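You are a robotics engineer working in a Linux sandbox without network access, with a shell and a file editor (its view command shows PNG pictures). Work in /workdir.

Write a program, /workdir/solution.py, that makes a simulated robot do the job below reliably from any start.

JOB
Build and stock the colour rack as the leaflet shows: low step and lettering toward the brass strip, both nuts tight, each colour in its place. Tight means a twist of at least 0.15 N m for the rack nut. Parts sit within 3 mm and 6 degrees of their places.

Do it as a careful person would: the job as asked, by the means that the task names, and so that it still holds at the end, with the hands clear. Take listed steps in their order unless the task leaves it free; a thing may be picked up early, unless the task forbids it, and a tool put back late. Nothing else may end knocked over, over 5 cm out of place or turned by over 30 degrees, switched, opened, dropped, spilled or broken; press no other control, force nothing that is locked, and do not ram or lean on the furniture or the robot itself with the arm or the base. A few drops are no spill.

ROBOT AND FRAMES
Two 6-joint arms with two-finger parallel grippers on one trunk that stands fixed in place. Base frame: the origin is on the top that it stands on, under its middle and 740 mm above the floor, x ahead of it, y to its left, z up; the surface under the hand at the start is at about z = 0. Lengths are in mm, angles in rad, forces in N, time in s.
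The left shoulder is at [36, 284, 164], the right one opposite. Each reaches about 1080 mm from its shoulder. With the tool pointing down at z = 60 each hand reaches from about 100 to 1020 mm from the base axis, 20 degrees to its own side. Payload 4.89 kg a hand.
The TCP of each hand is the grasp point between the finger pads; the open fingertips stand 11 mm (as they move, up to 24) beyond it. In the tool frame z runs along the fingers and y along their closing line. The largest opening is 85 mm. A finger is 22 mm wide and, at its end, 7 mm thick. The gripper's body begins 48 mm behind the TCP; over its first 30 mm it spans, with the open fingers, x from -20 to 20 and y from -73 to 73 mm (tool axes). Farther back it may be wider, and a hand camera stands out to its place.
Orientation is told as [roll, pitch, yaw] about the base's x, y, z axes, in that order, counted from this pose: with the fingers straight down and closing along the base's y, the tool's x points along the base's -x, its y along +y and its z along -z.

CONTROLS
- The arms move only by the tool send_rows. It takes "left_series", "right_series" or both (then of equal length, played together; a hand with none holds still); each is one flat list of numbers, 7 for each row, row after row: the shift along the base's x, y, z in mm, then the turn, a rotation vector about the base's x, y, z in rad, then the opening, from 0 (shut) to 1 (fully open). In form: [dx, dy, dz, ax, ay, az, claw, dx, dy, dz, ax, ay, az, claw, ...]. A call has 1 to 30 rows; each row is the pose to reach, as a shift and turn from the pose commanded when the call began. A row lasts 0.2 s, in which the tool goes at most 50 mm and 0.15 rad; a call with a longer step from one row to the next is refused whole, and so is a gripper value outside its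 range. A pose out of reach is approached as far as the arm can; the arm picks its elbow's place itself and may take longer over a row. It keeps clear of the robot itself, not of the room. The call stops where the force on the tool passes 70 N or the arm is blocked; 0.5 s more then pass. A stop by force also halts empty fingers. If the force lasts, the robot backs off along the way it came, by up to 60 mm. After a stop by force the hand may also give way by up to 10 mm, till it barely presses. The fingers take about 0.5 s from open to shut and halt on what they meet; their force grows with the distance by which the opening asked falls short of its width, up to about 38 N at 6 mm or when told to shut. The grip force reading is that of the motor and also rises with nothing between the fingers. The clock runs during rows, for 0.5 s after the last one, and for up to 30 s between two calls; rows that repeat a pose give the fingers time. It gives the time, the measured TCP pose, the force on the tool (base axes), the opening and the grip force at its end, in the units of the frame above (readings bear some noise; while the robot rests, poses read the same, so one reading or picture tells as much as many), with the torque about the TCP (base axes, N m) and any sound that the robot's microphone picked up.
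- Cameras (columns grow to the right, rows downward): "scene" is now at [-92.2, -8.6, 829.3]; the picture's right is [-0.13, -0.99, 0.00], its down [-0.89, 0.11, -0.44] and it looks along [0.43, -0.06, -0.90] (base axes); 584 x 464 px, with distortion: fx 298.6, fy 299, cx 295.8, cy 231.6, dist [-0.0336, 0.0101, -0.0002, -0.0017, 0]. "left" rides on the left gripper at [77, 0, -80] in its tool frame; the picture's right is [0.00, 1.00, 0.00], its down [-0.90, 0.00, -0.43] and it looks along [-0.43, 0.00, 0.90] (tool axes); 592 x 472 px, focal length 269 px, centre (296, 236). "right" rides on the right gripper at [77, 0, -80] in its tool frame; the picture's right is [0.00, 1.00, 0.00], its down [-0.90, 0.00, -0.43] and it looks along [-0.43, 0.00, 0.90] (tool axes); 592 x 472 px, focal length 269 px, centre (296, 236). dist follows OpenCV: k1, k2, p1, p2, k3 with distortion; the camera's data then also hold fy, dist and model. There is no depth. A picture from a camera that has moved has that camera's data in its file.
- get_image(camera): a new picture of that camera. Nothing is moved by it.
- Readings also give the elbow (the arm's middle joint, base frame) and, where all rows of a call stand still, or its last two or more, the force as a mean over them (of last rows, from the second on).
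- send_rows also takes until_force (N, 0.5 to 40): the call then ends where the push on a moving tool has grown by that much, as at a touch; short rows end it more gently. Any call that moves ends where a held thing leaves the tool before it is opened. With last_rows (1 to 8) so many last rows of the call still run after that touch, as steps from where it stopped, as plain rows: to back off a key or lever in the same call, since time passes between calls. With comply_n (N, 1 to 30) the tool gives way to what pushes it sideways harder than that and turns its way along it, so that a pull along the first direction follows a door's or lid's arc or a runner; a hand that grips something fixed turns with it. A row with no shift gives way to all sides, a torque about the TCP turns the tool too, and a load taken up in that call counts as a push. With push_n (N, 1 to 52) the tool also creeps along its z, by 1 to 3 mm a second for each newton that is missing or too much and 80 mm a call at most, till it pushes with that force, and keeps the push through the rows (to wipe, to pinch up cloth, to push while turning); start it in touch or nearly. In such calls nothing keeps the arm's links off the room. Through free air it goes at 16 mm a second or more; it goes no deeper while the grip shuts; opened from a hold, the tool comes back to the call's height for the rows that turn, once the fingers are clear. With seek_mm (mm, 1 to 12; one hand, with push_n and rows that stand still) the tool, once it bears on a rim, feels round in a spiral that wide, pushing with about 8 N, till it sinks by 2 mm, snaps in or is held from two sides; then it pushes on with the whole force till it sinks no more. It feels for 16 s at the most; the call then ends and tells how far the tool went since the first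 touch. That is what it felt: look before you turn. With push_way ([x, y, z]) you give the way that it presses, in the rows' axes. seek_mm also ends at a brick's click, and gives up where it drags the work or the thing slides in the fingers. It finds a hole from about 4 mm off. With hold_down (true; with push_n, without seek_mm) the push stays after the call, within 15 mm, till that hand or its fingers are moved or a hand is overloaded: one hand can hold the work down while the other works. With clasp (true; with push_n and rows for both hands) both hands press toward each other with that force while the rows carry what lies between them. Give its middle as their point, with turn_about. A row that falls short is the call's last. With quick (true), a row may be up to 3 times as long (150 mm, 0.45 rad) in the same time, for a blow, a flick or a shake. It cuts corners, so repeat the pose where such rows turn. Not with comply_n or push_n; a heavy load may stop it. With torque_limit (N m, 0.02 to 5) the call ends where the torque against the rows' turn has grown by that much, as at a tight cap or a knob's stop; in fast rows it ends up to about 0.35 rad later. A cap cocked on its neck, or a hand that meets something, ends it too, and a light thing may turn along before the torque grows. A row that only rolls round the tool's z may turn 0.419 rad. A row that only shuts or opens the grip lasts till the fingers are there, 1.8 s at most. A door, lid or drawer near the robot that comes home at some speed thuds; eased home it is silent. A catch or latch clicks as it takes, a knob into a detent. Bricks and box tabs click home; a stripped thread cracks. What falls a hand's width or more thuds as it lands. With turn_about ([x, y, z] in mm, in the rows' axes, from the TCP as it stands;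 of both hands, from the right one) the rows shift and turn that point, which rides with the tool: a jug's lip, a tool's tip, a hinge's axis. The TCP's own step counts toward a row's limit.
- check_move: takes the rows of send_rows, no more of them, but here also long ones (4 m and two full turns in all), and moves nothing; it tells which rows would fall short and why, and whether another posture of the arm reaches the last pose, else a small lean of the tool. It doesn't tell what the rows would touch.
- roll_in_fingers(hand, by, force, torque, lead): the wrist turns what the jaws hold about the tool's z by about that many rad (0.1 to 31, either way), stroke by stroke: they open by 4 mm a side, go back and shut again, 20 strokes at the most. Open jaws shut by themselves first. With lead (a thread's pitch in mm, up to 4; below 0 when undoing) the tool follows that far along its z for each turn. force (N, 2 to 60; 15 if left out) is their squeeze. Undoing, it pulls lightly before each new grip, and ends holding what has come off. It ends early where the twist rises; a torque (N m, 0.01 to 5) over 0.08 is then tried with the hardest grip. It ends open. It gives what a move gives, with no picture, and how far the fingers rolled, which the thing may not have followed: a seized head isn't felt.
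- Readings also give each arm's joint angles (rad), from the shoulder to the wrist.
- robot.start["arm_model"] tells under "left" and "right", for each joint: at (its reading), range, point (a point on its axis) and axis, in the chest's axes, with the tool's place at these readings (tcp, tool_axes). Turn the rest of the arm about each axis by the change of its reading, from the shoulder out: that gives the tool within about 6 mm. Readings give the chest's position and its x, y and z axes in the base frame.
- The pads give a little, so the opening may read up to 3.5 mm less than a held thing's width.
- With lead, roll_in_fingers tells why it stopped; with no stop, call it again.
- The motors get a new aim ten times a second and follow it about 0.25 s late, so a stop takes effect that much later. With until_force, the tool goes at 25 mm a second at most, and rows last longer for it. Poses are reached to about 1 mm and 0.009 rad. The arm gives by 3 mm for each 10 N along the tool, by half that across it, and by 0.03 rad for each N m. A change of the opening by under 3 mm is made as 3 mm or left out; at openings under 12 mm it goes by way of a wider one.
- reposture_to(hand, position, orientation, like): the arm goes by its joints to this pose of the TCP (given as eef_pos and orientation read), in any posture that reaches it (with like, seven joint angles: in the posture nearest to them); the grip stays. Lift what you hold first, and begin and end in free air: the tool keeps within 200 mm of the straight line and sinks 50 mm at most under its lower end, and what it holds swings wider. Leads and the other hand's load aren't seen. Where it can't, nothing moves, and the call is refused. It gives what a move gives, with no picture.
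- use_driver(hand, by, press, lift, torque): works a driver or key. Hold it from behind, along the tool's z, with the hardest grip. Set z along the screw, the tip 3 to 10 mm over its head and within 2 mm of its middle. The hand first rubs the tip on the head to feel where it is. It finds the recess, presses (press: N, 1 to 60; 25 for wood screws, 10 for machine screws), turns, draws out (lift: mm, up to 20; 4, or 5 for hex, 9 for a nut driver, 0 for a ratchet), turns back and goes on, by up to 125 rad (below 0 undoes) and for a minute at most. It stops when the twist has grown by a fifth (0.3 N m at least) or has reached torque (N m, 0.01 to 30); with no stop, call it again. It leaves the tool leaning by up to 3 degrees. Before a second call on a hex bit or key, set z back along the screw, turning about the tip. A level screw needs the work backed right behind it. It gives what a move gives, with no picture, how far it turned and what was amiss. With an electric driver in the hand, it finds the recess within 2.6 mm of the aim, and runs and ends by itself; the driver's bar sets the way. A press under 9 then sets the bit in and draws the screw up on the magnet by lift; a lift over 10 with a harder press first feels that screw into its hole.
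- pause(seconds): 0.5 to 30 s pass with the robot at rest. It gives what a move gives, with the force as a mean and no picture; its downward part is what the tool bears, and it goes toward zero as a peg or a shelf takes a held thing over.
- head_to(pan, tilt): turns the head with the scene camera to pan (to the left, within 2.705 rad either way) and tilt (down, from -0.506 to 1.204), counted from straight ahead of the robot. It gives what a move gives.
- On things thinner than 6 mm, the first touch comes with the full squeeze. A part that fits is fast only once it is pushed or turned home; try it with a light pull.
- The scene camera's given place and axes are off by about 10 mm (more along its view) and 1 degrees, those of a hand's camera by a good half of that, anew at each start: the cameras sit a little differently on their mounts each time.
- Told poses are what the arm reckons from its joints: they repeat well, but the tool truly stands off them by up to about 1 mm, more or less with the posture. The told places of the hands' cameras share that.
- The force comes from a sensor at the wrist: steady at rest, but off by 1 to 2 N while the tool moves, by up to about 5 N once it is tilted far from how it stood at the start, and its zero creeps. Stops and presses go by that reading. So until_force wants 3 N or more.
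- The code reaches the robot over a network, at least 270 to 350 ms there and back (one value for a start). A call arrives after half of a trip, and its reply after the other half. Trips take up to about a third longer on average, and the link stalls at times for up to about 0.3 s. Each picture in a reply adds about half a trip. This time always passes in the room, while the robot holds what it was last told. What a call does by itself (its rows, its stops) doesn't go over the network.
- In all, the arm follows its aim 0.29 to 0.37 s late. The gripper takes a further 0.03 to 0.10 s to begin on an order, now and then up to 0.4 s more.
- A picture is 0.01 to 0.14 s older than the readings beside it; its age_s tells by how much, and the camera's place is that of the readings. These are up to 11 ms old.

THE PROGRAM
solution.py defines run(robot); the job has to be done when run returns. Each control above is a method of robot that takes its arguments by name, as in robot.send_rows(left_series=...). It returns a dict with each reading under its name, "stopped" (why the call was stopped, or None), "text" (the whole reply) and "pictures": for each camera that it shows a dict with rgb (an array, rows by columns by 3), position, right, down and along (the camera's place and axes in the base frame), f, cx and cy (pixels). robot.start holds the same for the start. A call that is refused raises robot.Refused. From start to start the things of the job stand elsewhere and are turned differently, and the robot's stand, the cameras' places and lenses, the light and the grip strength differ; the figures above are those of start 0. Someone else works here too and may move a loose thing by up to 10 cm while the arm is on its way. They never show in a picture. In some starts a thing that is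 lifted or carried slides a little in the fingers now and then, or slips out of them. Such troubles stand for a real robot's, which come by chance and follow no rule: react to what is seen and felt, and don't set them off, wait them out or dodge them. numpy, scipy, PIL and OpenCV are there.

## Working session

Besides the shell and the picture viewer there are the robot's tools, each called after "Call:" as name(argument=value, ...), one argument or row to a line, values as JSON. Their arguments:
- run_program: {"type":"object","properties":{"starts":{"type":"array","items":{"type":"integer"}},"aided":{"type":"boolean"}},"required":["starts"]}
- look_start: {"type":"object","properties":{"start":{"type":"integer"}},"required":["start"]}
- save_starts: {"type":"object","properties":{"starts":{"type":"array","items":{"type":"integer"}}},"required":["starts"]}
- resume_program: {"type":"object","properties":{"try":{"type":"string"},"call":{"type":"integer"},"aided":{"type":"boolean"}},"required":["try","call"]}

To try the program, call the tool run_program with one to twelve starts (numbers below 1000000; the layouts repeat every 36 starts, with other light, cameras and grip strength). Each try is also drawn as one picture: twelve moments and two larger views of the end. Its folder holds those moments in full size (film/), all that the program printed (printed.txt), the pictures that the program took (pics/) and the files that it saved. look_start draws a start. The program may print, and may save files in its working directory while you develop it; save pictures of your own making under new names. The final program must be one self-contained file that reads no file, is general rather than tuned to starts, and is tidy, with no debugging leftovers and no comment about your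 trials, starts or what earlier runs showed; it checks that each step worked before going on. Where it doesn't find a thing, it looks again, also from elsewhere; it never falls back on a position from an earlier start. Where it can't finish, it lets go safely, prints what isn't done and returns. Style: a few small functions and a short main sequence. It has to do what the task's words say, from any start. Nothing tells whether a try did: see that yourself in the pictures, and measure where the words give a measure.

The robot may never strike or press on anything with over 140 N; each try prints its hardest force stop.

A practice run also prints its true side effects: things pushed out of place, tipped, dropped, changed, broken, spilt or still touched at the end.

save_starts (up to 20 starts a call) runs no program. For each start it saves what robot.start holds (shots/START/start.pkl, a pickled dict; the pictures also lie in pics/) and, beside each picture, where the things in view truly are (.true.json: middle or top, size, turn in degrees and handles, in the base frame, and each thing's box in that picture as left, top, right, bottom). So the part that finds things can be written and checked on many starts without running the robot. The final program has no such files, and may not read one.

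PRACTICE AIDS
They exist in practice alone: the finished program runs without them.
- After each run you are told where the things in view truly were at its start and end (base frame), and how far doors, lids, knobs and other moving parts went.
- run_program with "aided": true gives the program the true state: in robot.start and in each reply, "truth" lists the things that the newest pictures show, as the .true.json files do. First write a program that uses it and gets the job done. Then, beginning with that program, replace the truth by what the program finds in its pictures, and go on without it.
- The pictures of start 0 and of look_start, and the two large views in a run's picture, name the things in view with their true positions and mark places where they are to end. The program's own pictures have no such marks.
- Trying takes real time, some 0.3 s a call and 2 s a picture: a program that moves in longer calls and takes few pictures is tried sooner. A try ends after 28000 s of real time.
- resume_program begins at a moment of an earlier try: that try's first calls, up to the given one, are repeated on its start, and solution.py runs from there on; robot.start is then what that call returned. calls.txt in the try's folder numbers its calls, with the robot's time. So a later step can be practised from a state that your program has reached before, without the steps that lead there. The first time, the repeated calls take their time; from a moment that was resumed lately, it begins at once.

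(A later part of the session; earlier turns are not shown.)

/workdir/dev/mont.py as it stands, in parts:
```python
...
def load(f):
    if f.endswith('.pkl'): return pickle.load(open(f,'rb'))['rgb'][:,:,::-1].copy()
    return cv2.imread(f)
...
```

```bash
cd /workdir && sed -n 290,520p src/60_job.py; cat dev/trace.py dev/build.sh dev/ev.sh
```

```text
    def hand_over(self, giver, part, pose):
        """Hold a part up for the other hand to take by its other face. Gives that arm and where the part can go."""
        self.travel(giver, pose @ inv(giver.grip))
        part.pose = giver.pose @ giver.grip
        taker, goal = self.plan(part)
        self.world.fit_held([taker.look().hide_hand()], part, giver.pose)
        self.pick(taker, part)
        taker.source = self.world.spots[-1]
        self.release(giver, part)
        self.park(giver)
        return taker, goal

    # -- putting it in

    def witness(self, arm):
        """A view of a held plate's face by the other hand, brought into line with the rack."""
        other, plate = self.other(arm), arm.aim @ arm.grip
        middle = apply(plate, (0, 0, 45))
        ahead = np.arctan2(*(middle[:2] - other.base)[::-1])
        yaws = [heading(arm.aim) + side + turn for side in (-QUARTER, QUARTER) for turn in (0, -.4, .4)]
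        yaws.sort(key=lambda yaw: abs(wrap(yaw - ahead)) + 2 * abs(np.cos(yaw - heading(plate))))
        poses = [sight(middle, yaw, slant, distance) for slant, distance in ((.9, 290), (.7, 330)) for yaw in yaws]
        other.claw = 1.
        for view in self.look_from(other, [pose for pose in poses if other.strain(pose) < 1]):
            self.park(other)
            view.hide_hand().hide_hand(arm)
            rack = level(self.world.plinth.pose)
            seen = refine([view], self.world.shape(self.world.rack, rack), rack, (1, 1, .3, 0, 0, .002), (4, 2))
            view.told = inv(other.frame_error) @ rack @ inv(seen) @ other.frame_error @ view.told
            return [view]
        return []

    def view_rack(self, arm):
        """Look at the whole rack from its front and note how it stands. Gives the view, if the hand got to one."""
        self.park(self.other(arm))
        rack, views = self.world.plinth.pose, []
        poses = [sight(apply(rack, (10, 0, 60)), heading(rack), slant, distance)
                 for slant, distance in ((.45, 290), (.3, 320), (.15, 350))]
        for view in self.look_from(arm, poses):
            if arm.load:
                arm.load.pose = view.hand @ arm.grip
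            views = [view.hide_hand()]
            if self.world.find_rack(views):
                return views
        if views or not arm.load:
            raise Trouble('the rack is not where it was seen')

    def measure(self, arm, part):
        """See where the rack stands and how the part sits in the fingers; the other hand looks too at a plate.
        Gives whether the rack was where it was expected."""
        world, kind = self.world, part.kind
        view = arm.look().hide_hand()
        part.pose = view.hand @ arm.grip
        if kind is not SHELF and not world.fit_rack([view], .3):
            return False
        if part in world.stock:
            world.fit([view], part.supports, (.5, .5, 0, 0, 0, 0), reaches=(2, 2))
        views = (self.witness(arm) if kind.stand else []) + [view] * (arm.hold.width > 10)
        if views and world.fit_held(views, part, view.hand) < .3:
            raise Trouble('it is not seen in the fingers')
        arm.grip = inv(view.hand) @ part.pose
        return True

    @staticmethod
    def align(arm, target, height):
        """Hold the part square over a pose. Gives the hand's pose that has the part there."""
        goal = target @ inv(arm.grip)
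        for _ in range(4):
            error = abs(coords(inv(goal) @ arm.pose)[3:]).max()
            if error < (.02 if arm.load.kind.round else .0035):
                break
            if error < .015:
                arm.go(raised(goal, height) @ frame(yaw=.025))
            arm.go(raised(goal, height))
        hand = arm.pose
        return frame(*target[:3, 3] - (hand @ arm.grip)[:3, 3] + hand[:3, 3] - arm.aim[:3, 3]) @ arm.aim

    @staticmethod
    def lower(arm, goal, seated=3.):
        """Let the part down to its goal; where it catches, rub it round in a spiral under a light push until it
        sinks. Gives whether it got there."""
        near = raised(goal, arm.load.kind.entry + 3.5)
        arm.go(near)
        push = 4 + max(0., arm.reply[arm.name + '_wrist_force'][2])
        arm.send(line(near, raised(goal, -2.5), 1.6), until_force=4)
        for shifts in np.split(np.array(SPIRAL + SPIRAL[::-1]), 8):
            if arm.pose[2, 3] - goal[2, 3] < seated or not arm.gripping:
                break
            height = arm.aim[2, 3] - goal[2, 3]
            arm.send([frame(*shift, height) @ goal for shift in shifts], push_n=push, push_way=[0, 0, -1])
        if not arm.gripping:
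            raise Trouble('it left the fingers')
        return arm.pose[2, 3] - goal[2, 3] < seated

    def insert(self, arm, part, goal):
        """Bring a held part to its place and set it in."""
        kind, turn = part.kind, inv(self.world.target(part)) @ goal
        height = kind.entry + (14 if kind.round else 20)
        aside = frame(y=-22 * np.sign(part.place[1, 3]) * (kind is SIDE))
        for count in range(3):
            if count or kind is SHELF:
                self.view_rack(arm)
            self.travel(arm, raised(self.world.target(part) @ aside @ turn @ inv(arm.grip), height))
            if not self.measure(arm, part):
                continue
            goal = self.align(arm, self.world.target(part) @ turn, height)
            if self.lower(arm, goal, 7 if kind is NUT else 3):
                return arm.press(2)
            arm.go(raised(arm.aim, height + goal[2, 3] - arm.aim[2, 3]), 10.)
        raise Trouble('it does not go in')

    def tighten(self, arm, part):
        """Run a nut down its stud until it takes the torque."""
        seat = (self.world.target(part) @ inv(arm.grip))[2, 3]
        part.pose, arm.load, arm.grip = self.world.target(part), None, None
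        for _ in range(7):
            arm.reply = self.robot.roll_in_fingers(hand=arm.name, by=25, force=20, torque=TWIST, lead=THREAD)
            arm.aim = arm.pose
            if 'torque asked for' in (arm.reply['stopped'] or ''):
                return
            if arm.pose[2, 3] < seat - 1:
                arm.go(raised(arm.aim, seat + 1 - arm.pose[2, 3]))
        raise Trouble('it does not get tight')

    @staticmethod
    def release(arm, part):
        """Open the fingers and draw them back."""
        if arm.load:
            part.pose = arm.pose @ arm.grip
        width, arm.load, arm.grip, arm.hold = arm.hold.width, None, None, None
        arm.set_opening(max(width + RELEASE, 14))
        arm.go(withdrawn(arm.aim, overlap(part, arm.aim, width) + 20), 15.)

    def put(self, arm, part, pose):
        """Set a held part down outside the rack."""
        height = part.kind.entry + 20
        self.travel(arm, raised(pose @ inv(arm.grip), height))
        self.lower(arm, self.align(arm, pose, height), 3 if part.kind.stand else 10)
        self.release(arm, part)

    def inspect(self, arm, part):
        """Check by sight that a part sits in its place, and note how the rack stands now."""
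        world, kind = self.world, part.kind
        part.pose = world.target(part)
        if kind.round:
            views = [arm.look().hide_hand()]
            world.fit_rack(views, .3)
        else:
            arm.claw = 1.
            views = self.view_rack(arm)
        part.pose = world.target(part)
        if world.fit(views, [part], kind.play, reaches=(4, 2)) < .35 or not world.sits(part):
            raise Trouble('it does not sit in its place')
        part.installed = True
        for built in () if kind.round else world.rack[1:]:
            if not built.kind.round:
                built.pose = world.plinth.pose @ level(inv(world.plinth.pose) @ built.pose, built.place[2, 3])
                world.fit(views, [built], (1, 1, 0, 0, 0, .01), reaches=(2, 2))

    # -- the whole

    def let_go(self, part):
        """Put back what a hand still holds or, failing that, set it down where it is; then draw the hand clear."""
        for arm in sorted((arm for arm in self.arms if arm.hold), key=lambda arm: bool(arm.load)):
            arm.press(0)
            if arm.load and arm.gripping:
                with suppress(Trouble):
                    self.park(self.other(arm))
                    self.put(arm, part, arm.source)
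            if arm.load and arm.gripping:
                drop = lowest(part.kind.boxes, arm.pose @ arm.grip) + 3
                arm.send(line(arm.aim, raised(arm.aim, -drop), 4.), until_force=4)
            with suppress(Trouble):
                arm.hold and self.release(arm, part)

    def attempt(self, part):
        """Take a part and bring it to its place or, where no one grip does that, to where the next grip can."""
        on_stud = part.kind is NUT and self.world.sits(part, 7)
        arm, goal = self.plan(part)
        self.pick(arm, part)
        if not on_stud:
            self.lift(arm, part)
            if np.allclose(goal[:3, 3], HANGING[0][:3, 3]):
                arm, goal = self.hand_over(arm, part, goal)
            if gap(goal, self.world.target(part)) > 1:
                return self.put(arm, part, goal)
            self.insert(arm, part, goal)
        if part.kind is NUT:
            self.tighten(arm, part)
        self.release(arm, part)
        self.inspect(arm, part)

    def install(self, part):
        """Put a part in its place; when a step fails, find the part again and start anew. Gives whether it is in."""
        for count in range(8):
            try:
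                if count or part.pose is None or part.knocked:
                    self.look_for(part)
                    part.installed, part.knocked = part.kind is not NUT and self.world.sits(part), False
                if not part.installed:
                    self.attempt(part)
            except Trouble as trouble:
                print(f'The {part.kind.name}: {trouble}.')
                self.let_go(part)
            if part.installed or part.pose is None:
                return part.installed
        return False

    def build(self):
        """Install what is missing, in the leaflet's order, and look the result over. Gives whether all is in."""
        world = self.world
        for part in world.parts:
            if not part.installed and not self.install(part) and part not in world.stock:
                raise Trouble(f'the rack cannot be built without the {part.kind.name}')
        world.review(self.look_round(apply(world.plinth.pose, (0, 0, 80)), (300, 360), .35, 3))
        return all(part.installed for part in world.parts)


def run(robot):
    job = Job(robot)
    try:
        job.survey()
        if not job.build():
            job.build()
    except Trouble as trouble:
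        print(f'Stopped: {trouble}.')
    with suppress(Trouble):
        job.park(*job.arms)
    missing = [part.kind.name for part in job.world.parts if not part.installed]
    print('Not in the rack: ' + ', '.join(missing) if missing else 'The rack is built and stocked.')


# ======== dev tracing (not part of the solution)
import functools, pickle, sys, os, time as _time
np.set_printoptions(precision=2, suppress=True, linewidth=200)
_S = {'n': 0, 'clock': 0}
def _log(*a): print('[%d %.0fs]' % (_S['n'], _S['clock']), *a, flush=True)
class _Robot:
    def __init__(s, r): s._r = r; s.start = r.start; s.Refused = r.Refused
    def __getattr__(s, name):
        def call(**k):
            _S['n'] += 1
            rep = getattr(s._r, name)(**k); _S['clock'] = rep.get('clock', _S['clock'])
            if rep.get('truth') and name == 'get_image': _S.setdefault('truth', {}).update({(t['name'], i): (_S['n'], t['centre'], t['yaw'], t['tilt']) for t in rep['truth'] for i in [[u for u in rep['truth'] if u['name'] == t['name']].index(t)]}); pickle.dump(rep['truth'], open('truth%04d.pkl' % _S['n'], 'wb'))
            opts = {a: b for a, b in k.items() if 'series' not in a}
            if name == 'check_move':
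                if 'every row is in reach' not in rep['text']: _log('   no:', rep['text'][:110].replace('\n', ' '))
            elif name != 'get_image':
                t = rep['text']; extra = [x for x in rep if x not in s.start and x not in ('stopped', 'text', 'pictures') and not x.startswith(('left_', 'right_')) and 'joints allow' not in x and 'stopped in' not in x]
                h = k.get('hand') or ('left' if 'left_series' in k else 'right')
                if rep['stopped'] or 'seek_mm' in k or name != 'send_rows' or extra:
                    _log('  ', name, opts, 'z %.1f' % rep[h + '_eef_pos'][2], 'F', rep[h + '_wrist_force'], 'open', rep[h + '_opening'], (rep['stopped'] or '')[:90 if 'until_force' in k else 400], {x: rep[x] for x in extra},
                         ' | '.join(l for l in t.split('\n') if not l.startswith(('left_', 'right_', 'clock', 'chest', 'head')) and 'joints allow' not in l)[:500] if name != 'send_rows' or 'seek_mm' in k else '')
            return rep
        return call
def _wrap(cls, name, before=None, after=None):
    f = getattr(cls, name)
    if isinstance(cls.__dict__[name], staticmethod): f = (lambda h: lambda self, *a, **k: h(*a, **k))(f)
    @functools.wraps(f)
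    def g(self, *a, **k):
        m = before(self, *a, **k) if before else None
        try: r = f(self, *a, **k)
        except Trouble as t:
            if not hasattr(t, 'told'): t.told = 1; _log('!!', name, t)
            raise
        if after: after(self, m, r, *a, **k)
        return r
    setattr(cls, name, g)
def _fit_after(w, before, r, views, parts, slack, about=None, reaches=None):
    caller = sys._getframe(2).f_code.co_name
    up = [sys._getframe(k).f_code.co_name for k in (3, 4, 5)]
    if 'review' in up and 'find' not in up and r < .6: _log('   review', parts[0].kind.name, '%.2f' % r)
    if 'find' in up or 'review' in up or caller == 'fit_held' and reaches == (8, 4, 2): return
    A = before if about is None or caller == 'fit_rack' else about; d = coords(inv(A) @ parts[0].pose @ inv(before) @ A)
    _log('   fit', caller, parts[0].kind.name, views[0].arm.name, 'agree %.2f' % r, d[:3], (d[3:] * 1000).round())
    ref = parts[0].pose; im = _draw(views[0], w.shape(parts, ref), ref)
    cv2.imwrite('f%04d_%s_%s.jpg' % (_S['n'], caller, parts[0].kind.name.split()[-1]), im, [1, 88])
def _draw(view, shape, pose):
    im = np.clip(view.rgb * 150, 0, 255).astype(np.uint8)[:, :, ::-1].copy()
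    im = cv2.resize(im, None, fx=2, fy=2, interpolation=cv2.INTER_CUBIC)
    m = match(view, shape, pose, 2); px = view.project(apply(pose, m[0])); e = misfit(view, m, pose)
    for p, ok, er in zip(px, m[3], e):
        cv2.circle(im, tuple(np.round(((p + .5) * 2 - .5) * 16).astype(int)), 22, (0, 255, 0) if ok and abs(er) < 1 else (0, 0, 255), -1, cv2.LINE_AA, 4)
    return im[::-1, ::-1]
_wrap(World, 'fit', lambda w, views, parts, *a, **k: parts[0].pose, _fit_after)
def _rack_after(w, before, r, views, least, guess=None):
    shape = w.shape([p for p in w.rack if not p.kind.round], w.plinth.pose); d = coords(inv(before) @ w.plinth.pose)
    _log('   fit rack', r, views[0].arm.name, 'agree %.2f' % agreement(views, shape, w.plinth.pose), d[:3], (d[3:] * 1000).round())
    cv2.imwrite('f%04d_rack.jpg' % _S['n'], _draw(views[0], shape, w.plinth.pose), [1, 88])
_wrap(World, 'fit_rack', lambda w, *a: w.plinth.pose, _rack_after)
_wrap(World, 'find', None, lambda w, m, r, views, part, *a, **k: (not r or a or k) and _log('find', part.kind.name, r, part.pose is not None and (part.middle, 'tilt %.2f' % tilt(part.pose))))
_wrap(World, 'fit_held', lambda w, views, part, hand: part.pose, lambda w, m, r, views, part, hand: (r < .6 or np.abs(part.pose - m).max() > 2.5) and _log(' HELD %.2f' % r, coords(inv(hand) @ part.pose @ inv(m) @ hand)))
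_wrap(Job, 'survey', None, lambda j, m, r: _log('survey', *['%s(%d,%d)' % (p.kind.name.split()[0], *p.pose[:2, 3]) for p in j.world.known]))
def _save(j, part):
    w = j.world; i = w.parts.index(part); _log('==== part', i, part.kind.name)
    st = {'fixed': w.backdrop, 'poses': [(p.kind.name, p.place, p.pose, p.installed) for p in [w.plinth] + w.parts], 'homes': [p.home for p in w.parts], 'n': _S['n'], 'spots': w.spots,
          'arms': [{k: getattr(a, k) for k in ('mount_error', 'frame_error', 'bias', 'claw', 'aim')} for a in j.arms]}
    pickle.dump(st, open('state%02d.pkl' % i, 'wb'))
_wrap(Job, 'install', _save)
_wrap(Job, 'plan', None, lambda j, m, r, part: _log(' plan', r[0].name, 'hand', coords(part.pose @ r[0].hold.pose), 'w', r[0].hold.width, 'goal', coords(r[1] @ r[0].hold.pose)))
_wrap(Job, 'pick', None, lambda j, m, r, arm, *a: _log(' picked, opening', arm.opening, 'F', arm.reply[arm.name + '_wrist_force']))
_lower = Job.lower
def _low(arm, goal, *a):
    _S['goal'] = goal; n = _S['n']; r = _lower(arm, goal, *a); _log(' lower:', r, 'calls', _S['n'] - n, arm.pose[:3, 3] - goal[:3, 3], 'F', arm.reply[arm.name + '_wrist_force']); return r
Job.lower = staticmethod(_low)
_wrap(Job, 'inspect', None, lambda j, m, r, arm, part: _log(' seated', coords(inv(j.world.plinth.pose @ part.place) @ part.pose) * [1, 1, 1, 100, 100, 100]))
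def _sent(arm, m, r, poses, **k):
    e = arm.pose[:3, 3] - poses[-1][:3, 3]
    if 'push_n' in k or k.get('until_force') == 4 and 'goal' in _S and arm.pose[2, 3] - _S['goal'][2, 3] > 3 + 4 * (arm.hold.width == 22.6): _log('   RUB' if 'push_n' in k else '   CATCH', arm.pose[:3, 3] - _S['goal'][:3, 3], 'F', arm.reply[arm.name + '_wrist_force'], 'M', arm.reply[arm.name + '_moment'])
    if not r and np.linalg.norm(e) > 3 and not k: _log('   off course', arm.name, e, 'F', arm.reply[arm.name + '_wrist_force'], 'bias', arm.bias)
_wrap(Arm, 'send', None, _sent)
_wrap(Arm, 'look', lambda a: a.bias.copy(), lambda a, m, r: np.linalg.norm(a.bias - m) > 1 and _log('   bias jump', a.name, a.bias - m))
for _n in ('insert', 'look_for', 'measure', 'travel', 'lift', 'let_go', 'put', 'tighten', 'release', 'hand_over'): _wrap(Job, _n)
_real_print = print
_OUT = open('log.txt', 'w')
def _log(*a): _real_print('[%d %.0fs]' % (_S['n'], _S['clock']), *a, file=_OUT, flush=True)
_run = run
RESUME = LAST = None
DROPS = {}   # part index -> share of the way at which the fingers open
_take = Job.take
def _dropping(arm, way):
    j = _S['job']; i = j.world.parts.index(arm.load) if arm.load else None
    if i not in DROPS: return _take(arm, way)
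    cut = min(int(DROPS.pop(i) * len(way)) + 1, len(way)); way = way + way[-1:] * 3
    if cut > 24: arm.send(way[:cut - 24]); way = way[cut - 24:]; cut = 24
    rows = arm.series(way[:cut + 2]); key = arm.name + '_series'
    for k in (cut - 1, cut, cut + 1): rows[key][7 * k + 6] = (arm.hold.width + 14) / 85
    arm.reply = j.robot.send_rows(**rows); arm.aim = arm.pose; arm.claw = (arm.hold.width + 14) / 85
    _log('DROP', arm.load.kind.name, (way[cut - 1] @ arm.grip)[:3, 3]); raise Trouble('dropped on purpose')
Job.take = staticmethod(_dropping)
_wrap(Job, '__init__', lambda j, robot: _S.update(job=j))
def _looked(j, m, r, part):
    T = [t for k, t in _S.get('truth', {}).items() if part.kind.name.split()[0] in k[0] and part.kind.name.split()[-1] in k[0]]
    T = min(T, key=lambda t: np.linalg.norm(part.middle - t[1]), default=None)
    _log(' LOOKED', part.kind.name, part.middle, 'tilt %.0f' % np.degrees(tilt(part.pose)), 'truth', T)
_wrap(Job, 'look_for', None, _looked)
def run(robot):
    robot = _Robot(robot)
    if RESUME:
        st = pickle.loads(RESUME); _S['n'] = st['n']
        def survey(j):
            w = j.world; w.backdrop = st['fixed'][st['fixed'][:, 0] > 100]; kinds = {k.name: (k, s) for r, s in zip(ROWS, w.shelves) for k in r.values()}
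            w.stock = [Part(kinds[n][0], pl, [kinds[n][1]]) for n, pl, _, _ in st['poses'][9:]]
            for p, (n, pl, pose, inst) in zip([w.plinth] + w.parts, st['poses']): p.pose, p.installed = pose, inst
            for a, d in zip(j.arms, st['arms']): a.__dict__.update(d); a.aim = d.get('aim', a.pose)
            for i in st.get('knocked', []): w.parts[i].knocked = True
            for p, h in zip(w.parts, st.get('homes', [])): p.home = h
            w.spots = st.get('spots', [level(p.home) for p in w.parts if p.installed and not p.kind.stand])
        Job.survey = survey
    inst = Job.install
    def install(j, part):
        if part.installed: return True
        if LAST is not None and j.world.parts.index(part) > LAST: raise Trouble('dev stop')
        return inst(j, part)
    Job.install = install
    _run(robot)
#!/bin/bash
# dev/build.sh [LAST part index] [state pkl]   -> traced solution.py ; dev/build.sh final -> clean
cd /workdir
if [ "$1" = final ]; then cat src/*.py > solution.py; exit; fi
cat src/*.py dev/trace.py > solution.py
[ -n "$1" ] && [ "$1" != - ] && echo "LAST = $1" >> solution.py
[ -n "$2" ] && python3 -c "
import pickle,zlib,base64,numpy as np
st=pickle.load(open('$2','rb')); st['fixed']=st['fixed'].astype(np.float16).astype(np.float32); import sys; print('resume at call',st['n'],file=sys.stderr)
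print('import zlib,base64; RESUME = zlib.decompress(base64.b64decode(%r))'%base64.b64encode(zlib.compress(pickle.dumps(st))))" >> solution.py
python3 -m py_compile solution.py
[ -n "$DROPS" ] && echo "DROPS.update({$DROPS})" >> solution.py
exit 0
#!/bin/bash
# dev/ev.sh RUNDIR from to : events only
grep -v "   no:\|fit inspect\|until_force': 4\|fit fit_l.*agree 0.[6-9]\|fit fit_l.*agree 1\|fit rack True\|fit measure\|   review\|bias jump" $1/log.txt | awk -v a=${2:-0} -v b=${3:-99999} '{n=substr($1,2)+0} n>=a && n<=b' | sed 's/  */ /g; s/stopped in row/row/; s/; the commanded pose is now the measured one//; s/(right hand): //; s/(left hand): //; s/{.hand.*0.8}//' | cut -c1-${W:-170}
```

```bash
cd /workdir && grep -n "roll_in_fingers" runs/038_start19/log.txt | cut -c1-700 | head -30; ls runs/038_start19 | grep -v "^f0\|^f1\|truth" ; cat runs/038_start19/printed.txt
```

```text
103:[279 652s]    roll_in_fingers {'hand': 'left', 'by': 25, 'force': 20, 'torque': 0.22, 'lead': 0.8} z 134.2 F [-0.2, -1.0, 1.3] open 35.3  {'fingers rolled': 18.675, 'strokes': 7} fingers rolled: 18.675 | strokes: 7
104:[280 712s]    roll_in_fingers {'hand': 'left', 'by': 25, 'force': 20, 'torque': 0.22, 'lead': 0.8} z 131.5 F [-0.3, 0.0, 1.0] open 35.3  {'fingers rolled': 15.708, 'strokes': 6} fingers rolled: 15.708 | strokes: 6
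105:[282 778s]    roll_in_fingers {'hand': 'left', 'by': 25, 'force': 20, 'torque': 0.22, 'lead': 0.8} z 130.8 F [-0.4, -0.7, 1.5] open 34.7  {'fingers rolled': 15.708, 'strokes': 6} fingers rolled: 15.708 | strokes: 6
106:[284 844s]    roll_in_fingers {'hand': 'left', 'by': 25, 'force': 20, 'torque': 0.22, 'lead': 0.8} z 129.5 F [0.0, -0.3, 1.5] open 34.7  {'fingers rolled': 12.566, 'strokes': 7} fingers rolled: 12.566 | strokes: 7
107:[286 913s]    roll_in_fingers {'hand': 'left', 'by': 25, 'force': 20, 'torque': 0.22, 'lead': 0.8} z 129.2 F [-0.1, -0.2, 1.3] open 34.4  {'fingers rolled': 15.708, 'strokes': 6} fingers rolled: 15.708 | strokes: 6
108:[288 983s]    roll_in_fingers {'hand': 'left', 'by': 25, 'force': 20, 'torque': 0.22, 'lead': 0.8} z 129.2 F [-0.2, 0.0, 1.1] open 34.4  {'fingers rolled': 15.708, 'strokes': 6} fingers rolled: 15.708 | strokes: 6
109:[290 1044s]    roll_in_fingers {'hand': 'left', 'by': 25, 'force': 20, 'torque': 0.22, 'lead': 0.8} z 129.1 F [0.1, 0.0, 0.8] open 34.4  {'fingers rolled': 8.447, 'strokes': 6} fingers rolled: 8.447 | strokes: 6
121:[327 1178s]    roll_in_fingers {'hand': 'left', 'by': 25, 'force': 20, 'torque': 0.22, 'lead': 0.8} z 131.3 F [-0.3, -0.8, 1.4] open 34.7  {'fingers rolled': 13.439, 'strokes': 8} fingers rolled: 13.439 | strokes: 8
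122:[329 1249s]    roll_in_fingers {'hand': 'left', 'by': 25, 'force': 20, 'torque': 0.22, 'lead': 0.8} z 131.4 F [-0.8, -0.1, 1.4] open 34.7  {'fingers rolled': 15.708, 'strokes': 6} fingers rolled: 15.708 | strokes: 6
123:[331 1330s]    roll_in_fingers {'hand': 'left', 'by': 25, 'force': 20, 'torque': 0.22, 'lead': 0.8} z 129.2 F [-0.5, 0.3, 1.4] open 35.3  {'fingers rolled': 14.888, 'strokes': 7} fingers rolled: 14.888 | strokes: 7
124:[333 1403s]    roll_in_fingers {'hand': 'left', 'by': 25, 'force': 20, 'torque': 0.22, 'lead': 0.8} z 131.8 F [-0.7, -0.5, 1.4] open 34.7  {'fingers rolled': 17.628, 'strokes': 7} fingers rolled: 17.628 | strokes: 7
125:[335 1474s]    roll_in_fingers {'hand': 'left', 'by': 25, 'force': 20, 'torque': 0.22, 'lead': 0.8} z 130.7 F [-0.3, 0.0, 1.3] open 34.7  {'fingers rolled': 15.708, 'strokes': 6} fingers rolled: 15.708 | strokes: 6
126:[337 1547s]    roll_in_fingers {'hand': 'left', 'by': 25, 'force': 20, 'torque': 0.22, 'lead': 0.8} z 129.3 F [-1.2, -0.2, 1.2] open 34.4 the twist at the wrist rose to the torque asked for {'fingers rolled': 11.048, 'strokes': 8} fingers rolled: 11.048 | strokes: 8 | stopped: the twist at the wrist rose to the torque asked for
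140:[359 1642s]    roll_in_fingers {'hand': 'left', 'by': 25, 'force': 20, 'torque': 0.22, 'lead': 0.8} z 136.6 F [-1.9, -0.1, 0.6] open 34.7  {'fingers rolled': 19.024, 'strokes': 7} fingers rolled: 19.024 | strokes: 7
141:[360 1712s]    roll_in_fingers {'hand': 'left', 'by': 25, 'force': 20, 'torque': 0.22, 'lead': 0.8} z 134.4 F [-1.1, -0.3, 0.7] open 34.7  {'fingers rolled': 18.85, 'strokes': 7} fingers rolled: 18.85 | strokes: 7
142:[361 1776s]    roll_in_fingers {'hand': 'left', 'by': 25, 'force': 20, 'torque': 0.22, 'lead': 0.8} z 132.4 F [-1.3, -0.1, 1.0] open 34.7  {'fingers rolled': 11.572, 'strokes': 6} fingers rolled: 11.572 | strokes: 6
143:[363 1837s]    roll_in_fingers {'hand': 'left', 'by': 25, 'force': 20, 'torque': 0.22, 'lead': 0.8} z 132.4 F [-1.6, 0.1, 1.4] open 34.7  {'fingers rolled': 12.566, 'strokes': 7} fingers rolled: 12.566 | strokes: 7
144:[365 1899s]    roll_in_fingers {'hand': 'left', 'by': 25, 'force': 20, 'torque': 0.22, 'lead': 0.8} z 132.7 F [-1.4, -0.3, 0.8] open 34.7  {'fingers rolled': 10.489, 'strokes': 7} fingers rolled: 10.489 | strokes: 7
145:[367 1974s]    roll_in_fingers {'hand': 'left', 'by': 25, 'force': 20, 'torque': 0.22, 'lead': 0.8} z 131.9 F [-2.2, -0.3, 0.9] open 34.7  {'fingers rolled': 10.053, 'strokes': 8} fingers rolled: 10.053 | strokes: 8
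146:[369 2054s]    roll_in_fingers {'hand': 'left', 'by': 25, 'force': 20, 'torque': 0.22, 'lead': 0.8} z 129.3 F [-1.6, -0.6, 1.5] open 34.4  {'fingers rolled': 15.237, 'strokes': 10} fingers rolled: 15.237 | strokes: 10
159:[411 2227s]    roll_in_fingers {'hand': 'right', 'by': 25, 'force': 20, 'torque': 0.22, 'lead': 0.8} z 129.2 F [-0.9, 1.5, -0.9] open 34.7  {'fingers rolled': 17.802, 'strokes': 7} fingers rolled: 17.802 | strokes: 7
160:[413 2292s]    roll_in_fingers {'hand': 'right', 'by': 25, 'force': 20, 'torque': 0.22, 'lead': 0.8} z 129.4 F [-1.2, 1.6, -1.0] open 34.4  {'fingers rolled': 12.566, 'strokes': 7} fingers rolled: 12.566 | strokes: 7
161:[415 2362s]    roll_in_fingers {'hand': 'right', 'by': 25, 'force': 20, 'torque': 0.22, 'lead': 0.8} z 129.1 F [-0.7, 2.3, -1.8] open 33.9  {'fingers rolled': 15.708, 'strokes': 6} fingers rolled: 15.708 | strokes: 6
162:[417 2424s]    roll_in_fingers {'hand': 'right', 'by': 25, 'force': 20, 'torque': 0.22, 'lead': 0.8} z 129.4 F [-0.9, 1.4, -0.6] open 34.4  {'fingers rolled': 11.292, 'strokes': 6} fingers rolled: 11.292 | strokes: 6
163:[419 2453s]    roll_in_fingers {'hand': 'right', 'by': 25, 'force': 20, 'torque': 0.22, 'lead': 0.8} z 129.4 F [-0.5, 2.1, -0.7] open 33.9 the twist at the wrist rose to the torque asked for {'fingers rolled': 2.915, 'strokes': 4} fingers rolled: 2.915 | strokes: 4 | stopped: the twist at the wrist rose to the torque asked for
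calls.txt
film
film.png
log.txt
pics
printed.txt
solution.py
state00.pkl
state01.pkl
state02.pkl
state03.pkl
state04.pkl
state05.pkl
state06.pkl
state07.pkl
state08.pkl
state09.pkl
state10.pkl
state11.pkl
state12.pkl
state13.pkl
state14.pkl
state15.pkl
state16.pkl
state17.pkl
state18.pkl
state19.pkl
The shelf: the right hand did not arrive: stopped in row 4 (right hand): the held thing left the tool; the commanded pose is now the measured one.
The nut: it does not get tight.
The nut: it does not get tight.
solution.py:1069: RuntimeWarning: invalid value encountered in arccos
  lean = np.arctan2(out, up) - np.arccos((UPPER_ARM ** 2 + reach ** 2 - FOREARM ** 2) / (2 * UPPER_ARM * reach))
solution.py:1071: RuntimeWarning: invalid value encountered in arccos
  bend = np.arccos((reach ** 2 - UPPER_ARM ** 2 - FOREARM ** 2) / (2 * UPPER_ARM * FOREARM))
The rack is built and stocked.
```

```bash
cd /workdir && for s in 8 9 10 11 12 13 15 16 17; do echo start $s; grep "roll_in_fingers" runs/038_start$s/log.txt | sed 's/roll_in_fingers//; s/{.hand.: //; s/, .by.*0.8}//' | cut -c1-330; done
```

```text
start 8
[258 609s]     'right' z 135.0 F [-0.2, 0.8, 0.8] open 34.5  {'fingers rolled': 17.977, 'strokes': 7} fingers rolled: 17.977 | strokes: 7
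[259 679s]     'right' z 132.0 F [-0.4, 0.6, 1.0] open 34.5  {'fingers rolled': 18.85, 'strokes': 7} fingers rolled: 18.85 | strokes: 7
[261 716s]     'right' z 129.7 F [-0.5, 0.7, 0.7] open 34.5 the twist at the wrist rose to the torque asked for {'fingers rolled': 3.159, 'strokes': 4} fingers rolled: 3.159 | strokes: 4 | stopped: the twist at the wrist rose to the torque asked for
[283 814s]     'right' z 135.6 F [0.1, 0.3, 0.4] open 34.5  {'fingers rolled': 18.5, 'strokes': 7} fingers rolled: 18.5 | strokes: 7
[284 874s]     'right' z 133.5 F [0.0, 0.3, 0.8] open 34.5  {'fingers rolled': 15.708, 'strokes': 6} fingers rolled: 15.708 | strokes: 6
[285 908s]     'right' z 132.9 F [-0.4, 0.6, 0.8] open 34.5 the twist at the wrist rose to the torque asked for {'fingers rolled': 3.508, 'strokes': 4} fingers rolled: 3.508 | strokes: 4 | stopped: the twist at the wrist rose to the torque asked for
start 9
[249 556s]     'right' z 137.1 F [-0.1, -0.2, 0.0] open 35.2  {'fingers rolled': 17.628, 'strokes': 7} fingers rolled: 17.628 | strokes: 7
[250 616s]     'right' z 135.3 F [-0.4, -0.6, -0.1] open 35.2  {'fingers rolled': 15.708, 'strokes': 6} fingers rolled: 15.708 | strokes: 6
[251 652s]     'right' z 133.8 F [-0.6, -0.4, 0.1] open 34.8 the twist at the wrist rose to the torque asked for {'fingers rolled': 5.288, 'strokes': 4} fingers rolled: 5.288 | strokes: 4 | stopped: the twist at the wrist rose to the torque asked for
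[304 821s]     'left' z 136.2 F [0.7, 0.4, -0.7] open 34.8  {'fingers rolled': 19.199, 'strokes': 7} fingers rolled: 19.199 | strokes: 7
[305 882s]     'left' z 134.5 F [0.2, 0.4, -0.6] open 34.8  {'fingers rolled': 15.708, 'strokes': 6} fingers rolled: 15.708 | strokes: 6
[306 916s]     'left' z 133.8 F [0.2, 0.1, -0.5] open 34.8 the twist at the wrist rose to the torque asked for {'fingers rolled': 3.159, 'strokes': 4} fingers rolled: 3.159 | strokes: 4 | stopped: the twist at the wrist rose to the torque asked for
start 10
[291 675s]     'right' z 136.2 F [-0.1, -0.1, -0.3] open 34.8  {'fingers rolled': 17.977, 'strokes': 7} fingers rolled: 17.977 | strokes: 7
[292 736s]     'right' z 134.2 F [0.4, 0.1, -0.5] open 34.4  {'fingers rolled': 15.708, 'strokes': 6} fingers rolled: 15.708 | strokes: 6
[293 771s]     'right' z 134.5 F [0.4, -0.1, -0.4] open 34.4 the twist at the wrist rose to the torque asked for {'fingers rolled': 4.398, 'strokes': 4} fingers rolled: 4.398 | strokes: 4 | stopped: the twist at the wrist rose to the torque asked for
[315 869s]     'right' z 135.0 F [0.8, -0.5, 0.2] open 34.4  {'fingers rolled': 18.5, 'strokes': 7} fingers rolled: 18.5 | strokes: 7
[316 928s]     'right' z 133.6 F [0.4, -0.2, 0.0] open 34.4  {'fingers rolled': 15.708, 'strokes': 6} fingers rolled: 15.708 | strokes: 6
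[317 961s]     'right' z 133.2 F [0.0, -0.2, 0.2] open 34.4 the twist at the wrist rose to the torque asked for {'fingers rolled': 3.508, 'strokes': 4} fingers rolled: 3.508 | strokes: 4 | stopped: the twist at the wrist rose to the torque asked for
start 11
[269 546s]     'right' z 138.2 F [0.3, -0.4, 0.2] open 34.3  {'fingers rolled': 17.628, 'strokes': 7} fingers rolled: 17.628 | strokes: 7
[270 616s]     'right' z 136.0 F [0.7, -0.3, -0.5] open 34.3  {'fingers rolled': 18.85, 'strokes': 7} fingers rolled: 18.85 | strokes: 7
[271 638s]     'right' z 135.3 F [0.6, -0.4, 0.0] open 34.3 the twist at the wrist rose to the torque asked for {'fingers rolled': 1.396, 'strokes': 3} fingers rolled: 1.396 | strokes: 3 | stopped: the twist at the wrist rose to the torque asked for
[293 731s]     'right' z 136.0 F [0.6, -0.3, -0.1] open 34.7  {'fingers rolled': 18.151, 'strokes': 7} fingers rolled: 18.151 | strokes: 7
[294 790s]     'right' z 132.9 F [0.6, -0.4, 0.0] open 34.7  {'fingers rolled': 15.708, 'strokes': 6} fingers rolled: 15.708 | strokes: 6
[295 824s]     'right' z 132.3 F [0.8, -0.8, -0.4] open 34.3 the twist at the wrist rose to the torque asked for {'fingers rolled': 4.067, 'strokes': 4} fingers rolled: 4.067 | strokes: 4 | stopped: the twist at the wrist rose to the torque asked for
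start 12
[249 558s]     'right' z 136.0 F [-0.2, -0.3, -0.2] open 34.8  {'fingers rolled': 17.977, 'strokes': 7} fingers rolled: 17.977 | strokes: 7
[250 618s]     'right' z 134.9 F [-0.3, 0.2, -0.3] open 34.8  {'fingers rolled': 15.708, 'strokes': 6} fingers rolled: 15.708 | strokes: 6
[251 653s]     'right' z 134.3 F [-0.1, 0.2, -0.2] open 34.4 the twist at the wrist rose to the torque asked for {'fingers rolled': 4.381, 'strokes': 4} fingers rolled: 4.381 | strokes: 4 | stopped: the twist at the wrist rose to the torque asked for
[273 749s]     'right' z 136.5 F [-0.1, 0.0, -0.3] open 34.8  {'fingers rolled': 18.5, 'strokes': 7} fingers rolled: 18.5 | strokes: 7
[274 811s]     'right' z 133.3 F [-0.2, 0.4, 0.1] open 34.8  {'fingers rolled': 15.708, 'strokes': 6} fingers rolled: 15.708 | strokes: 6
[275 845s]     'right' z 133.0 F [0.1, 0.3, 0.0] open 34.4 the twist at the wrist rose to the torque asked for {'fingers rolled': 3.491, 'strokes': 4} fingers rolled: 3.491 | strokes: 4 | stopped: the twist at the wrist rose to the torque asked for
start 13
[245 573s]     'right' z 135.7 F [0.1, 0.9, 0.8] open 34.3  {'fingers rolled': 17.802, 'strokes': 7} fingers rolled: 17.802 | strokes: 7
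[246 634s]     'right' z 133.3 F [-0.7, 0.8, 0.2] open 34.3  {'fingers rolled': 15.708, 'strokes': 6} fingers rolled: 15.708 | strokes: 6
[247 668s]     'right' z 132.6 F [-1.0, 0.8, 0.1] open 34.6 the twist at the wrist rose to the torque asked for {'fingers rolled': 4.398, 'strokes': 4} fingers rolled: 4.398 | strokes: 4 | stopped: the twist at the wrist rose to the torque asked for
[269 768s]     'right' z 136.8 F [-0.5, 0.9, 1.0] open 34.3  {'fingers rolled': 18.326, 'strokes': 7} fingers rolled: 18.326 | strokes: 7
[270 828s]     'right' z 133.4 F [0.4, 0.7, 0.2] open 34.3  {'fingers rolled': 15.708, 'strokes': 6} fingers rolled: 15.708 | strokes: 6
[271 862s]     'right' z 132.8 F [-0.3, 1.5, 0.8] open 34.6 the twist at the wrist rose to the torque asked for {'fingers rolled': 3.944, 'strokes': 4} fingers rolled: 3.944 | strokes: 4 | stopped: the twist at the wrist rose to the torque asked for
start 15
[296 700s]     'right' z 135.2 F [-0.7, 0.2, -0.3] open 35.2  {'fingers rolled': 17.802, 'strokes': 7} fingers rolled: 17.802 | strokes: 7
[297 761s]     'right' z 132.3 F [-0.6, -0.3, 0.2] open 35.2  {'fingers rolled': 15.708, 'strokes': 6} fingers rolled: 15.708 | strokes: 6
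[299 840s]     'right' z 131.8 F [-0.3, -0.2, 1.0] open 35.5  {'fingers rolled': 12.584, 'strokes': 8} fingers rolled: 12.584 | strokes: 8
[301 905s]     'right' z 132.6 F [-1.0, 0.0, 1.6] open 34.0  {'fingers rolled': 14.486, 'strokes': 8} fingers rolled: 14.486 | strokes: 8
[302 941s]     'right' z 131.9 F [-0.5, -0.1, 1.0] open 34.8 the twist at the wrist rose to the torque asked for {'fingers rolled': 3.473, 'strokes': 4} fingers rolled: 3.473 | strokes: 4 | stopped: the twist at the wrist rose to the torque asked for
[324 1041s]     'right' z 136.6 F [-0.5, -0.4, 1.1] open 34.8  {'fingers rolled': 18.151, 'strokes': 7} fingers rolled: 18.151 | strokes: 7
[325 1102s]     'right' z 133.9 F [-0.4, -0.5, 1.7] open 34.8  {'fingers rolled': 15.882, 'strokes': 6} fingers rolled: 15.882 | strokes: 6
[326 1162s]     'right' z 132.4 F [-1.6, -0.6, 0.7] open 34.8 the twist at the wrist rose to the torque asked for {'fingers rolled': 8.238, 'strokes': 7} fingers rolled: 8.238 | strokes: 7 | stopped: the twist at the wrist rose to the torque asked for
start 16
[384 764s]     'right' z 134.6 F [0.3, 0.4, 0.0] open 34.4  {'fingers rolled': 17.802, 'strokes': 7} fingers rolled: 17.802 | strokes: 7
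[385 823s]     'right' z 132.9 F [0.4, 0.7, 0.0] open 34.4  {'fingers rolled': 15.708, 'strokes': 6} fingers rolled: 15.708 | strokes: 6
[386 856s]     'right' z 132.4 F [-0.1, 0.5, -0.3] open 34.4 the twist at the wrist rose to the torque asked for {'fingers rolled': 4.433, 'strokes': 4} fingers rolled: 4.433 | strokes: 4 | stopped: the twist at the wrist rose to the torque asked for
[408 953s]     'right' z 135.4 F [0.2, 0.1, -0.1] open 34.4  {'fingers rolled': 18.151, 'strokes': 7} fingers rolled: 18.151 | strokes: 7
[409 1012s]     'right' z 133.3 F [-0.4, 0.3, -0.1] open 34.4  {'fingers rolled': 15.708, 'strokes': 6} fingers rolled: 15.708 | strokes: 6
[410 1046s]     'right' z 132.8 F [-0.1, 0.5, -0.1] open 34.4 the twist at the wrist rose to the torque asked for {'fingers rolled': 3.979, 'strokes': 4} fingers rolled: 3.979 | strokes: 4 | stopped: the twist at the wrist rose to the torque asked for
start 17
[545 960s]     'left' z 135.1 F [0.1, 0.1, 0.4] open 34.4  {'fingers rolled': 18.675, 'strokes': 7} fingers rolled: 18.675 | strokes: 7
[546 1020s]     'left' z 132.4 F [0.2, 0.9, 0.5] open 34.4  {'fingers rolled': 15.708, 'strokes': 6} fingers rolled: 15.708 | strokes: 6
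[547 1054s]     'left' z 132.0 F [0.3, 1.0, 0.5] open 34.4 the twist at the wrist rose to the torque asked for {'fingers rolled': 3.473, 'strokes': 4} fingers rolled: 3.473 | strokes: 4 | stopped: the twist at the wrist rose to the torque asked for
[574 1182s]     'right' z 135.4 F [0.2, 0.1, -0.5] open 34.4  {'fingers rolled': 17.977, 'strokes': 7} fingers rolled: 17.977 | strokes: 7
[575 1244s]     'right' z 133.0 F [0.4, 0.4, -0.6] open 34.4  {'fingers rolled': 15.708, 'strokes': 6} fingers rolled: 15.708 | strokes: 6
[576 1278s]     'right' z 132.3 F [0.5, 0.5, -0.2] open 34.4 the twist at the wrist rose to the torque asked for {'fingers rolled': 3.927, 'strokes': 4} fingers rolled: 3.927 | strokes: 4 | stopped: the twist at the wrist rose to the torque asked for
```

```bash
cd /workdir && sed -n 275,292p runs/038_start19/calls.txt | cut -c1-250; python3 - <<'E'
import pickle
for k in (5,6):
    st=pickle.load(open(f'runs/038_start19/state0{k}.pkl','rb')); print(st['n'])
E
W=220 dev/ev.sh runs/038_start19 255 300
```

```text
275 584.4 s get_image
276 586.0 s send_rows
277 589.0 s send_rows
278 590.3 s send_rows
279 652.1 s roll_in_fingers
280 711.7 s roll_in_fingers
281 713.9 s send_rows
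282 778.5 s roll_in_fingers
283 779.8 s send_rows
284 844.1 s roll_in_fingers
285 845.5 s send_rows
286 913.2 s roll_in_fingers
287 914.5 s send_rows
288 983.2 s roll_in_fingers
289 984.6 s send_rows
290 1043.9 s roll_in_fingers
291 1045.3 s send_rows
292 1046.6 s send_rows
256
340
[256 540s] seated [ 0.14 -0.73 0. 0. 0. -0.06]
[256 540s] ==== part 5 nut
[263 569s] plan left hand [414.11 353.2 27.94 0. 0. 0. ] w 22.6 goal [450.95 148.11 133.21 0. 0. -0.03]
[270 577s] picked, opening 22.7 F [-0.7, 0.3, 1.3]
[275 584s] fit fit_held nut left agree 1.00 [-0.1 -0.04 0.22] [0. 0. 0.]
[277 589s] lower: True calls 2 [ 0.13 -0.18 4.32] F [0.1, -0.1, 1.4]
[279 652s] roll_in_fingers  z 134.2 F [-0.2, -1.0, 1.3] open 35.3 {'fingers rolled': 18.675, 'strokes': 7} fingers rolled: 18.675 | strokes: 7
[280 712s] roll_in_fingers  z 131.5 F [-0.3, 0.0, 1.0] open 35.3 {'fingers rolled': 15.708, 'strokes': 6} fingers rolled: 15.708 | strokes: 6
[282 778s] roll_in_fingers  z 130.8 F [-0.4, -0.7, 1.5] open 34.7 {'fingers rolled': 15.708, 'strokes': 6} fingers rolled: 15.708 | strokes: 6
[284 844s] roll_in_fingers  z 129.5 F [0.0, -0.3, 1.5] open 34.7 {'fingers rolled': 12.566, 'strokes': 7} fingers rolled: 12.566 | strokes: 7
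[286 913s] roll_in_fingers  z 129.2 F [-0.1, -0.2, 1.3] open 34.4 {'fingers rolled': 15.708, 'strokes': 6} fingers rolled: 15.708 | strokes: 6
[288 983s] roll_in_fingers  z 129.2 F [-0.2, 0.0, 1.1] open 34.4 {'fingers rolled': 15.708, 'strokes': 6} fingers rolled: 15.708 | strokes: 6
[290 1044s] roll_in_fingers  z 129.1 F [0.1, 0.0, 0.8] open 34.4 {'fingers rolled': 8.447, 'strokes': 6} fingers rolled: 8.447 | strokes: 6
[291 1045s] !! tighten it does not get tight
```

```bash
cd /workdir && cat > solution.py <<'E'
import numpy as np
def run(robot):
    r = robot.start
    def show(tag, r): print(tag, 'z %.1f' % r['left_eef_pos'][2], 'yaw %.3f' % r['left_orientation'][2], 'F', r['left_wrist_force'], 'M', r['left_moment'], 'open', r['left_opening'], 'ff', r['left_finger_force'], r['stopped'] if 'stopped' in r else '')
    show('start', r)
    dz = 133.2 - r['left_eef_pos'][2]
    r = robot.send_rows(left_series=[0,0,dz,0,0,0,.41]*3); show('up', r)
    for stroke in range(5):
        r = robot.send_rows(left_series=[0,0,0,0,0,0,0]*4); show('shut', r)
        m0 = r['left_moment'][2]; turned = 0; done = False
        for k in range(14):
            step = .14 if abs(r['left_moment'][2] - m0) < .03 else .04
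            r = robot.send_rows(left_series=[0,0,-step*.8/6.28*0,0,0,-step,0]*3); turned += step; show('  turn %.2f' % turned, r)
            if abs(r['left_moment'][2] - m0) > .4: done = True; break
        r = robot.send_rows(left_series=[0,0,0,0,0,0,.41]*3); show('open', r)
        n = int(turned / .14) + 1
        r = robot.send_rows(left_series=[v for k in range(1, n+1) for v in (0,0,0,0,0,turned*k/n,.41)]); show('back', r)
        if done: break
E
```

```text
(no output)
```

Call:
resume_program(
  try="038_start19",
  call=280,
)

```text
start 19: the program ran to its end; ended at 855 s after 86 calls; force stops 0; side effects: none; picture: runs/039_start19/film.png
truly, at the start (base frame, mm): marble plinth middle [407.0, 35.0, 9.0], turned -92.0 degrees; stepped side middle [298.0, 280.0, 62.0], turned -94.0 degrees; stepped side middle [295.0, 228.0, 62.0], turned -94.0 degrees; rack shelf middle [335.0, -189.0, 6.0], turned 19.0 degrees; rack shelf middle [342.0, -423.0, 6.0], turned -24.0 degrees; rack shelf middle [379.0, -306.0, 6.0], turned -2.0 degrees; back board middle [637.0, -193.0, 69.0], turned -117.0 degrees; gold glitter pot middle [161.0, -80.0, 13.0], turned 125.0 degrees; pink glitter pot middle [264.0, -54.0, 13.0], turned -72.0 degrees; silver glitter pot middle [217.0, 81.0, 13.0], turned 138.0 degrees; teal glitter pot middle [173.0, -14.0, 13.0], turned 117.0 degrees; black powder jar middle [140.0, 176.0, 21.0], turned 67.0 degrees; purple powder jar middle [335.0, 362.0, 21.0], turned -96.0 degrees; yellow powder jar middle [233.0, 350.0, 21.0], turned -98.0 degrees; red lacquer bottle middle [213.0, 412.0, 34.0], turned -118.0 degrees; orange lacquer bottle middle [325.0, 431.0, 34.0], turned 132.0 degrees
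truly, at the end (base frame, mm): marble plinth middle [406.0, 29.0, 9.0], turned -92.0 degrees; stepped side middle [405.0, -84.0, 64.0], turned -92.0 degrees; stepped side middle [414.0, 143.0, 64.0], turned -92.0 degrees; rack shelf middle [353.0, 32.0, 44.0], turned -92.0 degrees; rack shelf middle [446.0, 28.0, 100.0], turned 87.0 degrees; rack shelf middle [400.0, 30.0, 72.0], turned 88.0 degrees; back board middle [637.0, -193.0, 69.0], turned -117.0 degrees; gold glitter pot middle [161.0, -80.0, 13.0], turned 125.0 degrees; pink glitter pot middle [264.0, -54.0, 13.0], turned -72.0 degrees; silver glitter pot middle [217.0, 81.0, 13.0], turned 138.0 degrees; teal glitter pot middle [173.0, -14.0, 13.0], turned 117.0 degrees; black powder jar middle [140.0, 176.0, 21.0], turned 67.0 degrees; beige powder jar middle [116.0, 274.0, 21.0], turned 113.0 degrees; purple powder jar middle [335.0, 362.0, 21.0], turned -96.0 degrees; yellow powder jar middle [233.0, 350.0, 21.0], turned -98.0 degrees; red lacquer bottle middle [213.0, 412.0, 34.0], turned -118.0 degrees
urn 0.78 z 134.4 yaw -2.686 F [-3.2, -1.6, 2.2] M [-0.01, 0.09, 0.05] open 0.0 ff 16.4 None
  turn 0.82 z 134.4 yaw -2.719 F [-2.6, -0.3, 2.0] M [-0.12, 0.06, 0.05] open 0.0 ff 16.1 None
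  turn 0.86 z 134.4 yaw -2.766 F [-2.7, -1.3, 1.2] M [0.04, 0.07, 0.04] open 0.0 ff 16.0 None
  turn 0.90 z 134.3 yaw -2.805 F [-3.0, -1.3, 1.7] M [0.03, 0.06, 0.03] open 0.0 ff 15.6 None
  turn 1.04 z 134.9 yaw -2.944 F [-3.6, -1.2, 2.6] M [0.06, 0.06, 0.07] open 0.0 ff 15.7 None
  turn 1.08 z 135.2 yaw -2.986 F [-3.5, -1.7, 2.2] M [0.14, 0.04, 0.04] open 0.0 ff 15.9 None
  turn 1.12 z 135.1 yaw -3.024 F [-3.4, -1.8, 1.9] M [0.13, 0.01, 0.06] open 0.0 ff 16.3 None
  turn 1.16 z 135.2 yaw -3.063 F [-4.2, -1.4, 4.1] M [0.04, 0.04, 0.06] open 0.0 ff 15.8 None
open z 134.8 yaw -3.061 F [-2.4, -3.2, 0.9] M [-0.03, 0.08, 0.04] open 35.3 ff 0.0 None
back z 134.4 yaw -1.904 F [0.4, -1.3, 1.2] M [0.13, 0.04, 0.02] open 34.7 ff 0.1 None
shut z 134.5 yaw -1.906 F [-0.3, -1.7, 1.3] M [0.12, -0.02, 0.02] open 0.0 ff 15.1 None
  turn 0.14 z 134.4 yaw -2.045 F [0.1, -0.5, 0.5] M [-0.01, 0.05, 0.03] open 0.0 ff 10.0 None
  turn 0.28 z 134.4 yaw -2.185 F [-0.3, -1.5, 1.1] M [0.13, -0.02, 0.0] open 0.0 ff 15.6 None
  turn 0.42 z 134.4 yaw -2.327 F [-1.0, -1.0, 1.1] M [0.01, 0.01, 0.03] open 0.0 ff 16.1 None
  turn 0.56 z 134.3 yaw -2.468 F [-2.4, -1.0, 0.8] M [0.04, 0.1, 0.05] open 0.0 ff 16.1 None
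  turn 0.60 z 134.2 yaw -2.503 F [-2.4, -1.7, 0.6] M [0.12, 0.04, 0.04] open 0.0 ff 16.2 None
  turn 0.74 z 134.3 yaw -2.641 F [-3.6, -1.4, 1.3] M [0.03, 0.02, 0.04] open 0.0 ff 16.2 None
  turn 0.88 z 134.2 yaw -2.784 F [-2.5, -1.2, 1.4] M [0.01, 0.06, 0.04] open 0.0 ff 16.7 None
  turn 1.02 z 134.7 yaw -2.922 F [-3.1, -1.4, 2.2] M [0.11, 0.09, 0.06] open 0.0 ff 16.3 None
  turn 1.06 z 134.5 yaw -2.965 F [-2.8, -1.2, 1.2] M [0.07, 0.05, 0.06] open 0.0 ff 15.9 None
  turn 1.10 z 134.8 yaw -2.999 F [-3.6, -0.9, 2.2] M [0.07, 0.0, 0.07] open 0.0 ff 16.5 None
  turn 1.14 z 134.8 yaw -3.044 F [-3.2, -0.5, 2.3] M [-0.03, 0.06, 0.05] open 0.0 ff 16.4 None
  turn 1.18 z 134.8 yaw -3.082 F [-3.1, -1.1, 2.1] M [0.08, 0.06, 0.08] open 0.0 ff 16.1 None
  turn 1.22 z 135.0 yaw -3.122 F [-2.9, -0.3, 1.5] M [-0.08, 0.09, 0.07] open 0.0 ff 16.2 None
  turn 1.26 z 135.0 yaw 3.119 F [-2.4, -1.8, 3.5] M [0.15, 0.1, 0.06] open 0.0 ff 16.5 None
open z 135.3 yaw 3.121 F [-5.4, -3.4, 3.8] M [-0.05, 0.08, 0.1] open 36.1 ff 0.1 None
back z 134.8 yaw -1.902 F [0.0, -0.5, 1.6] M [0.03, -0.04, 0.02] open 34.7 ff 0.0 None
```

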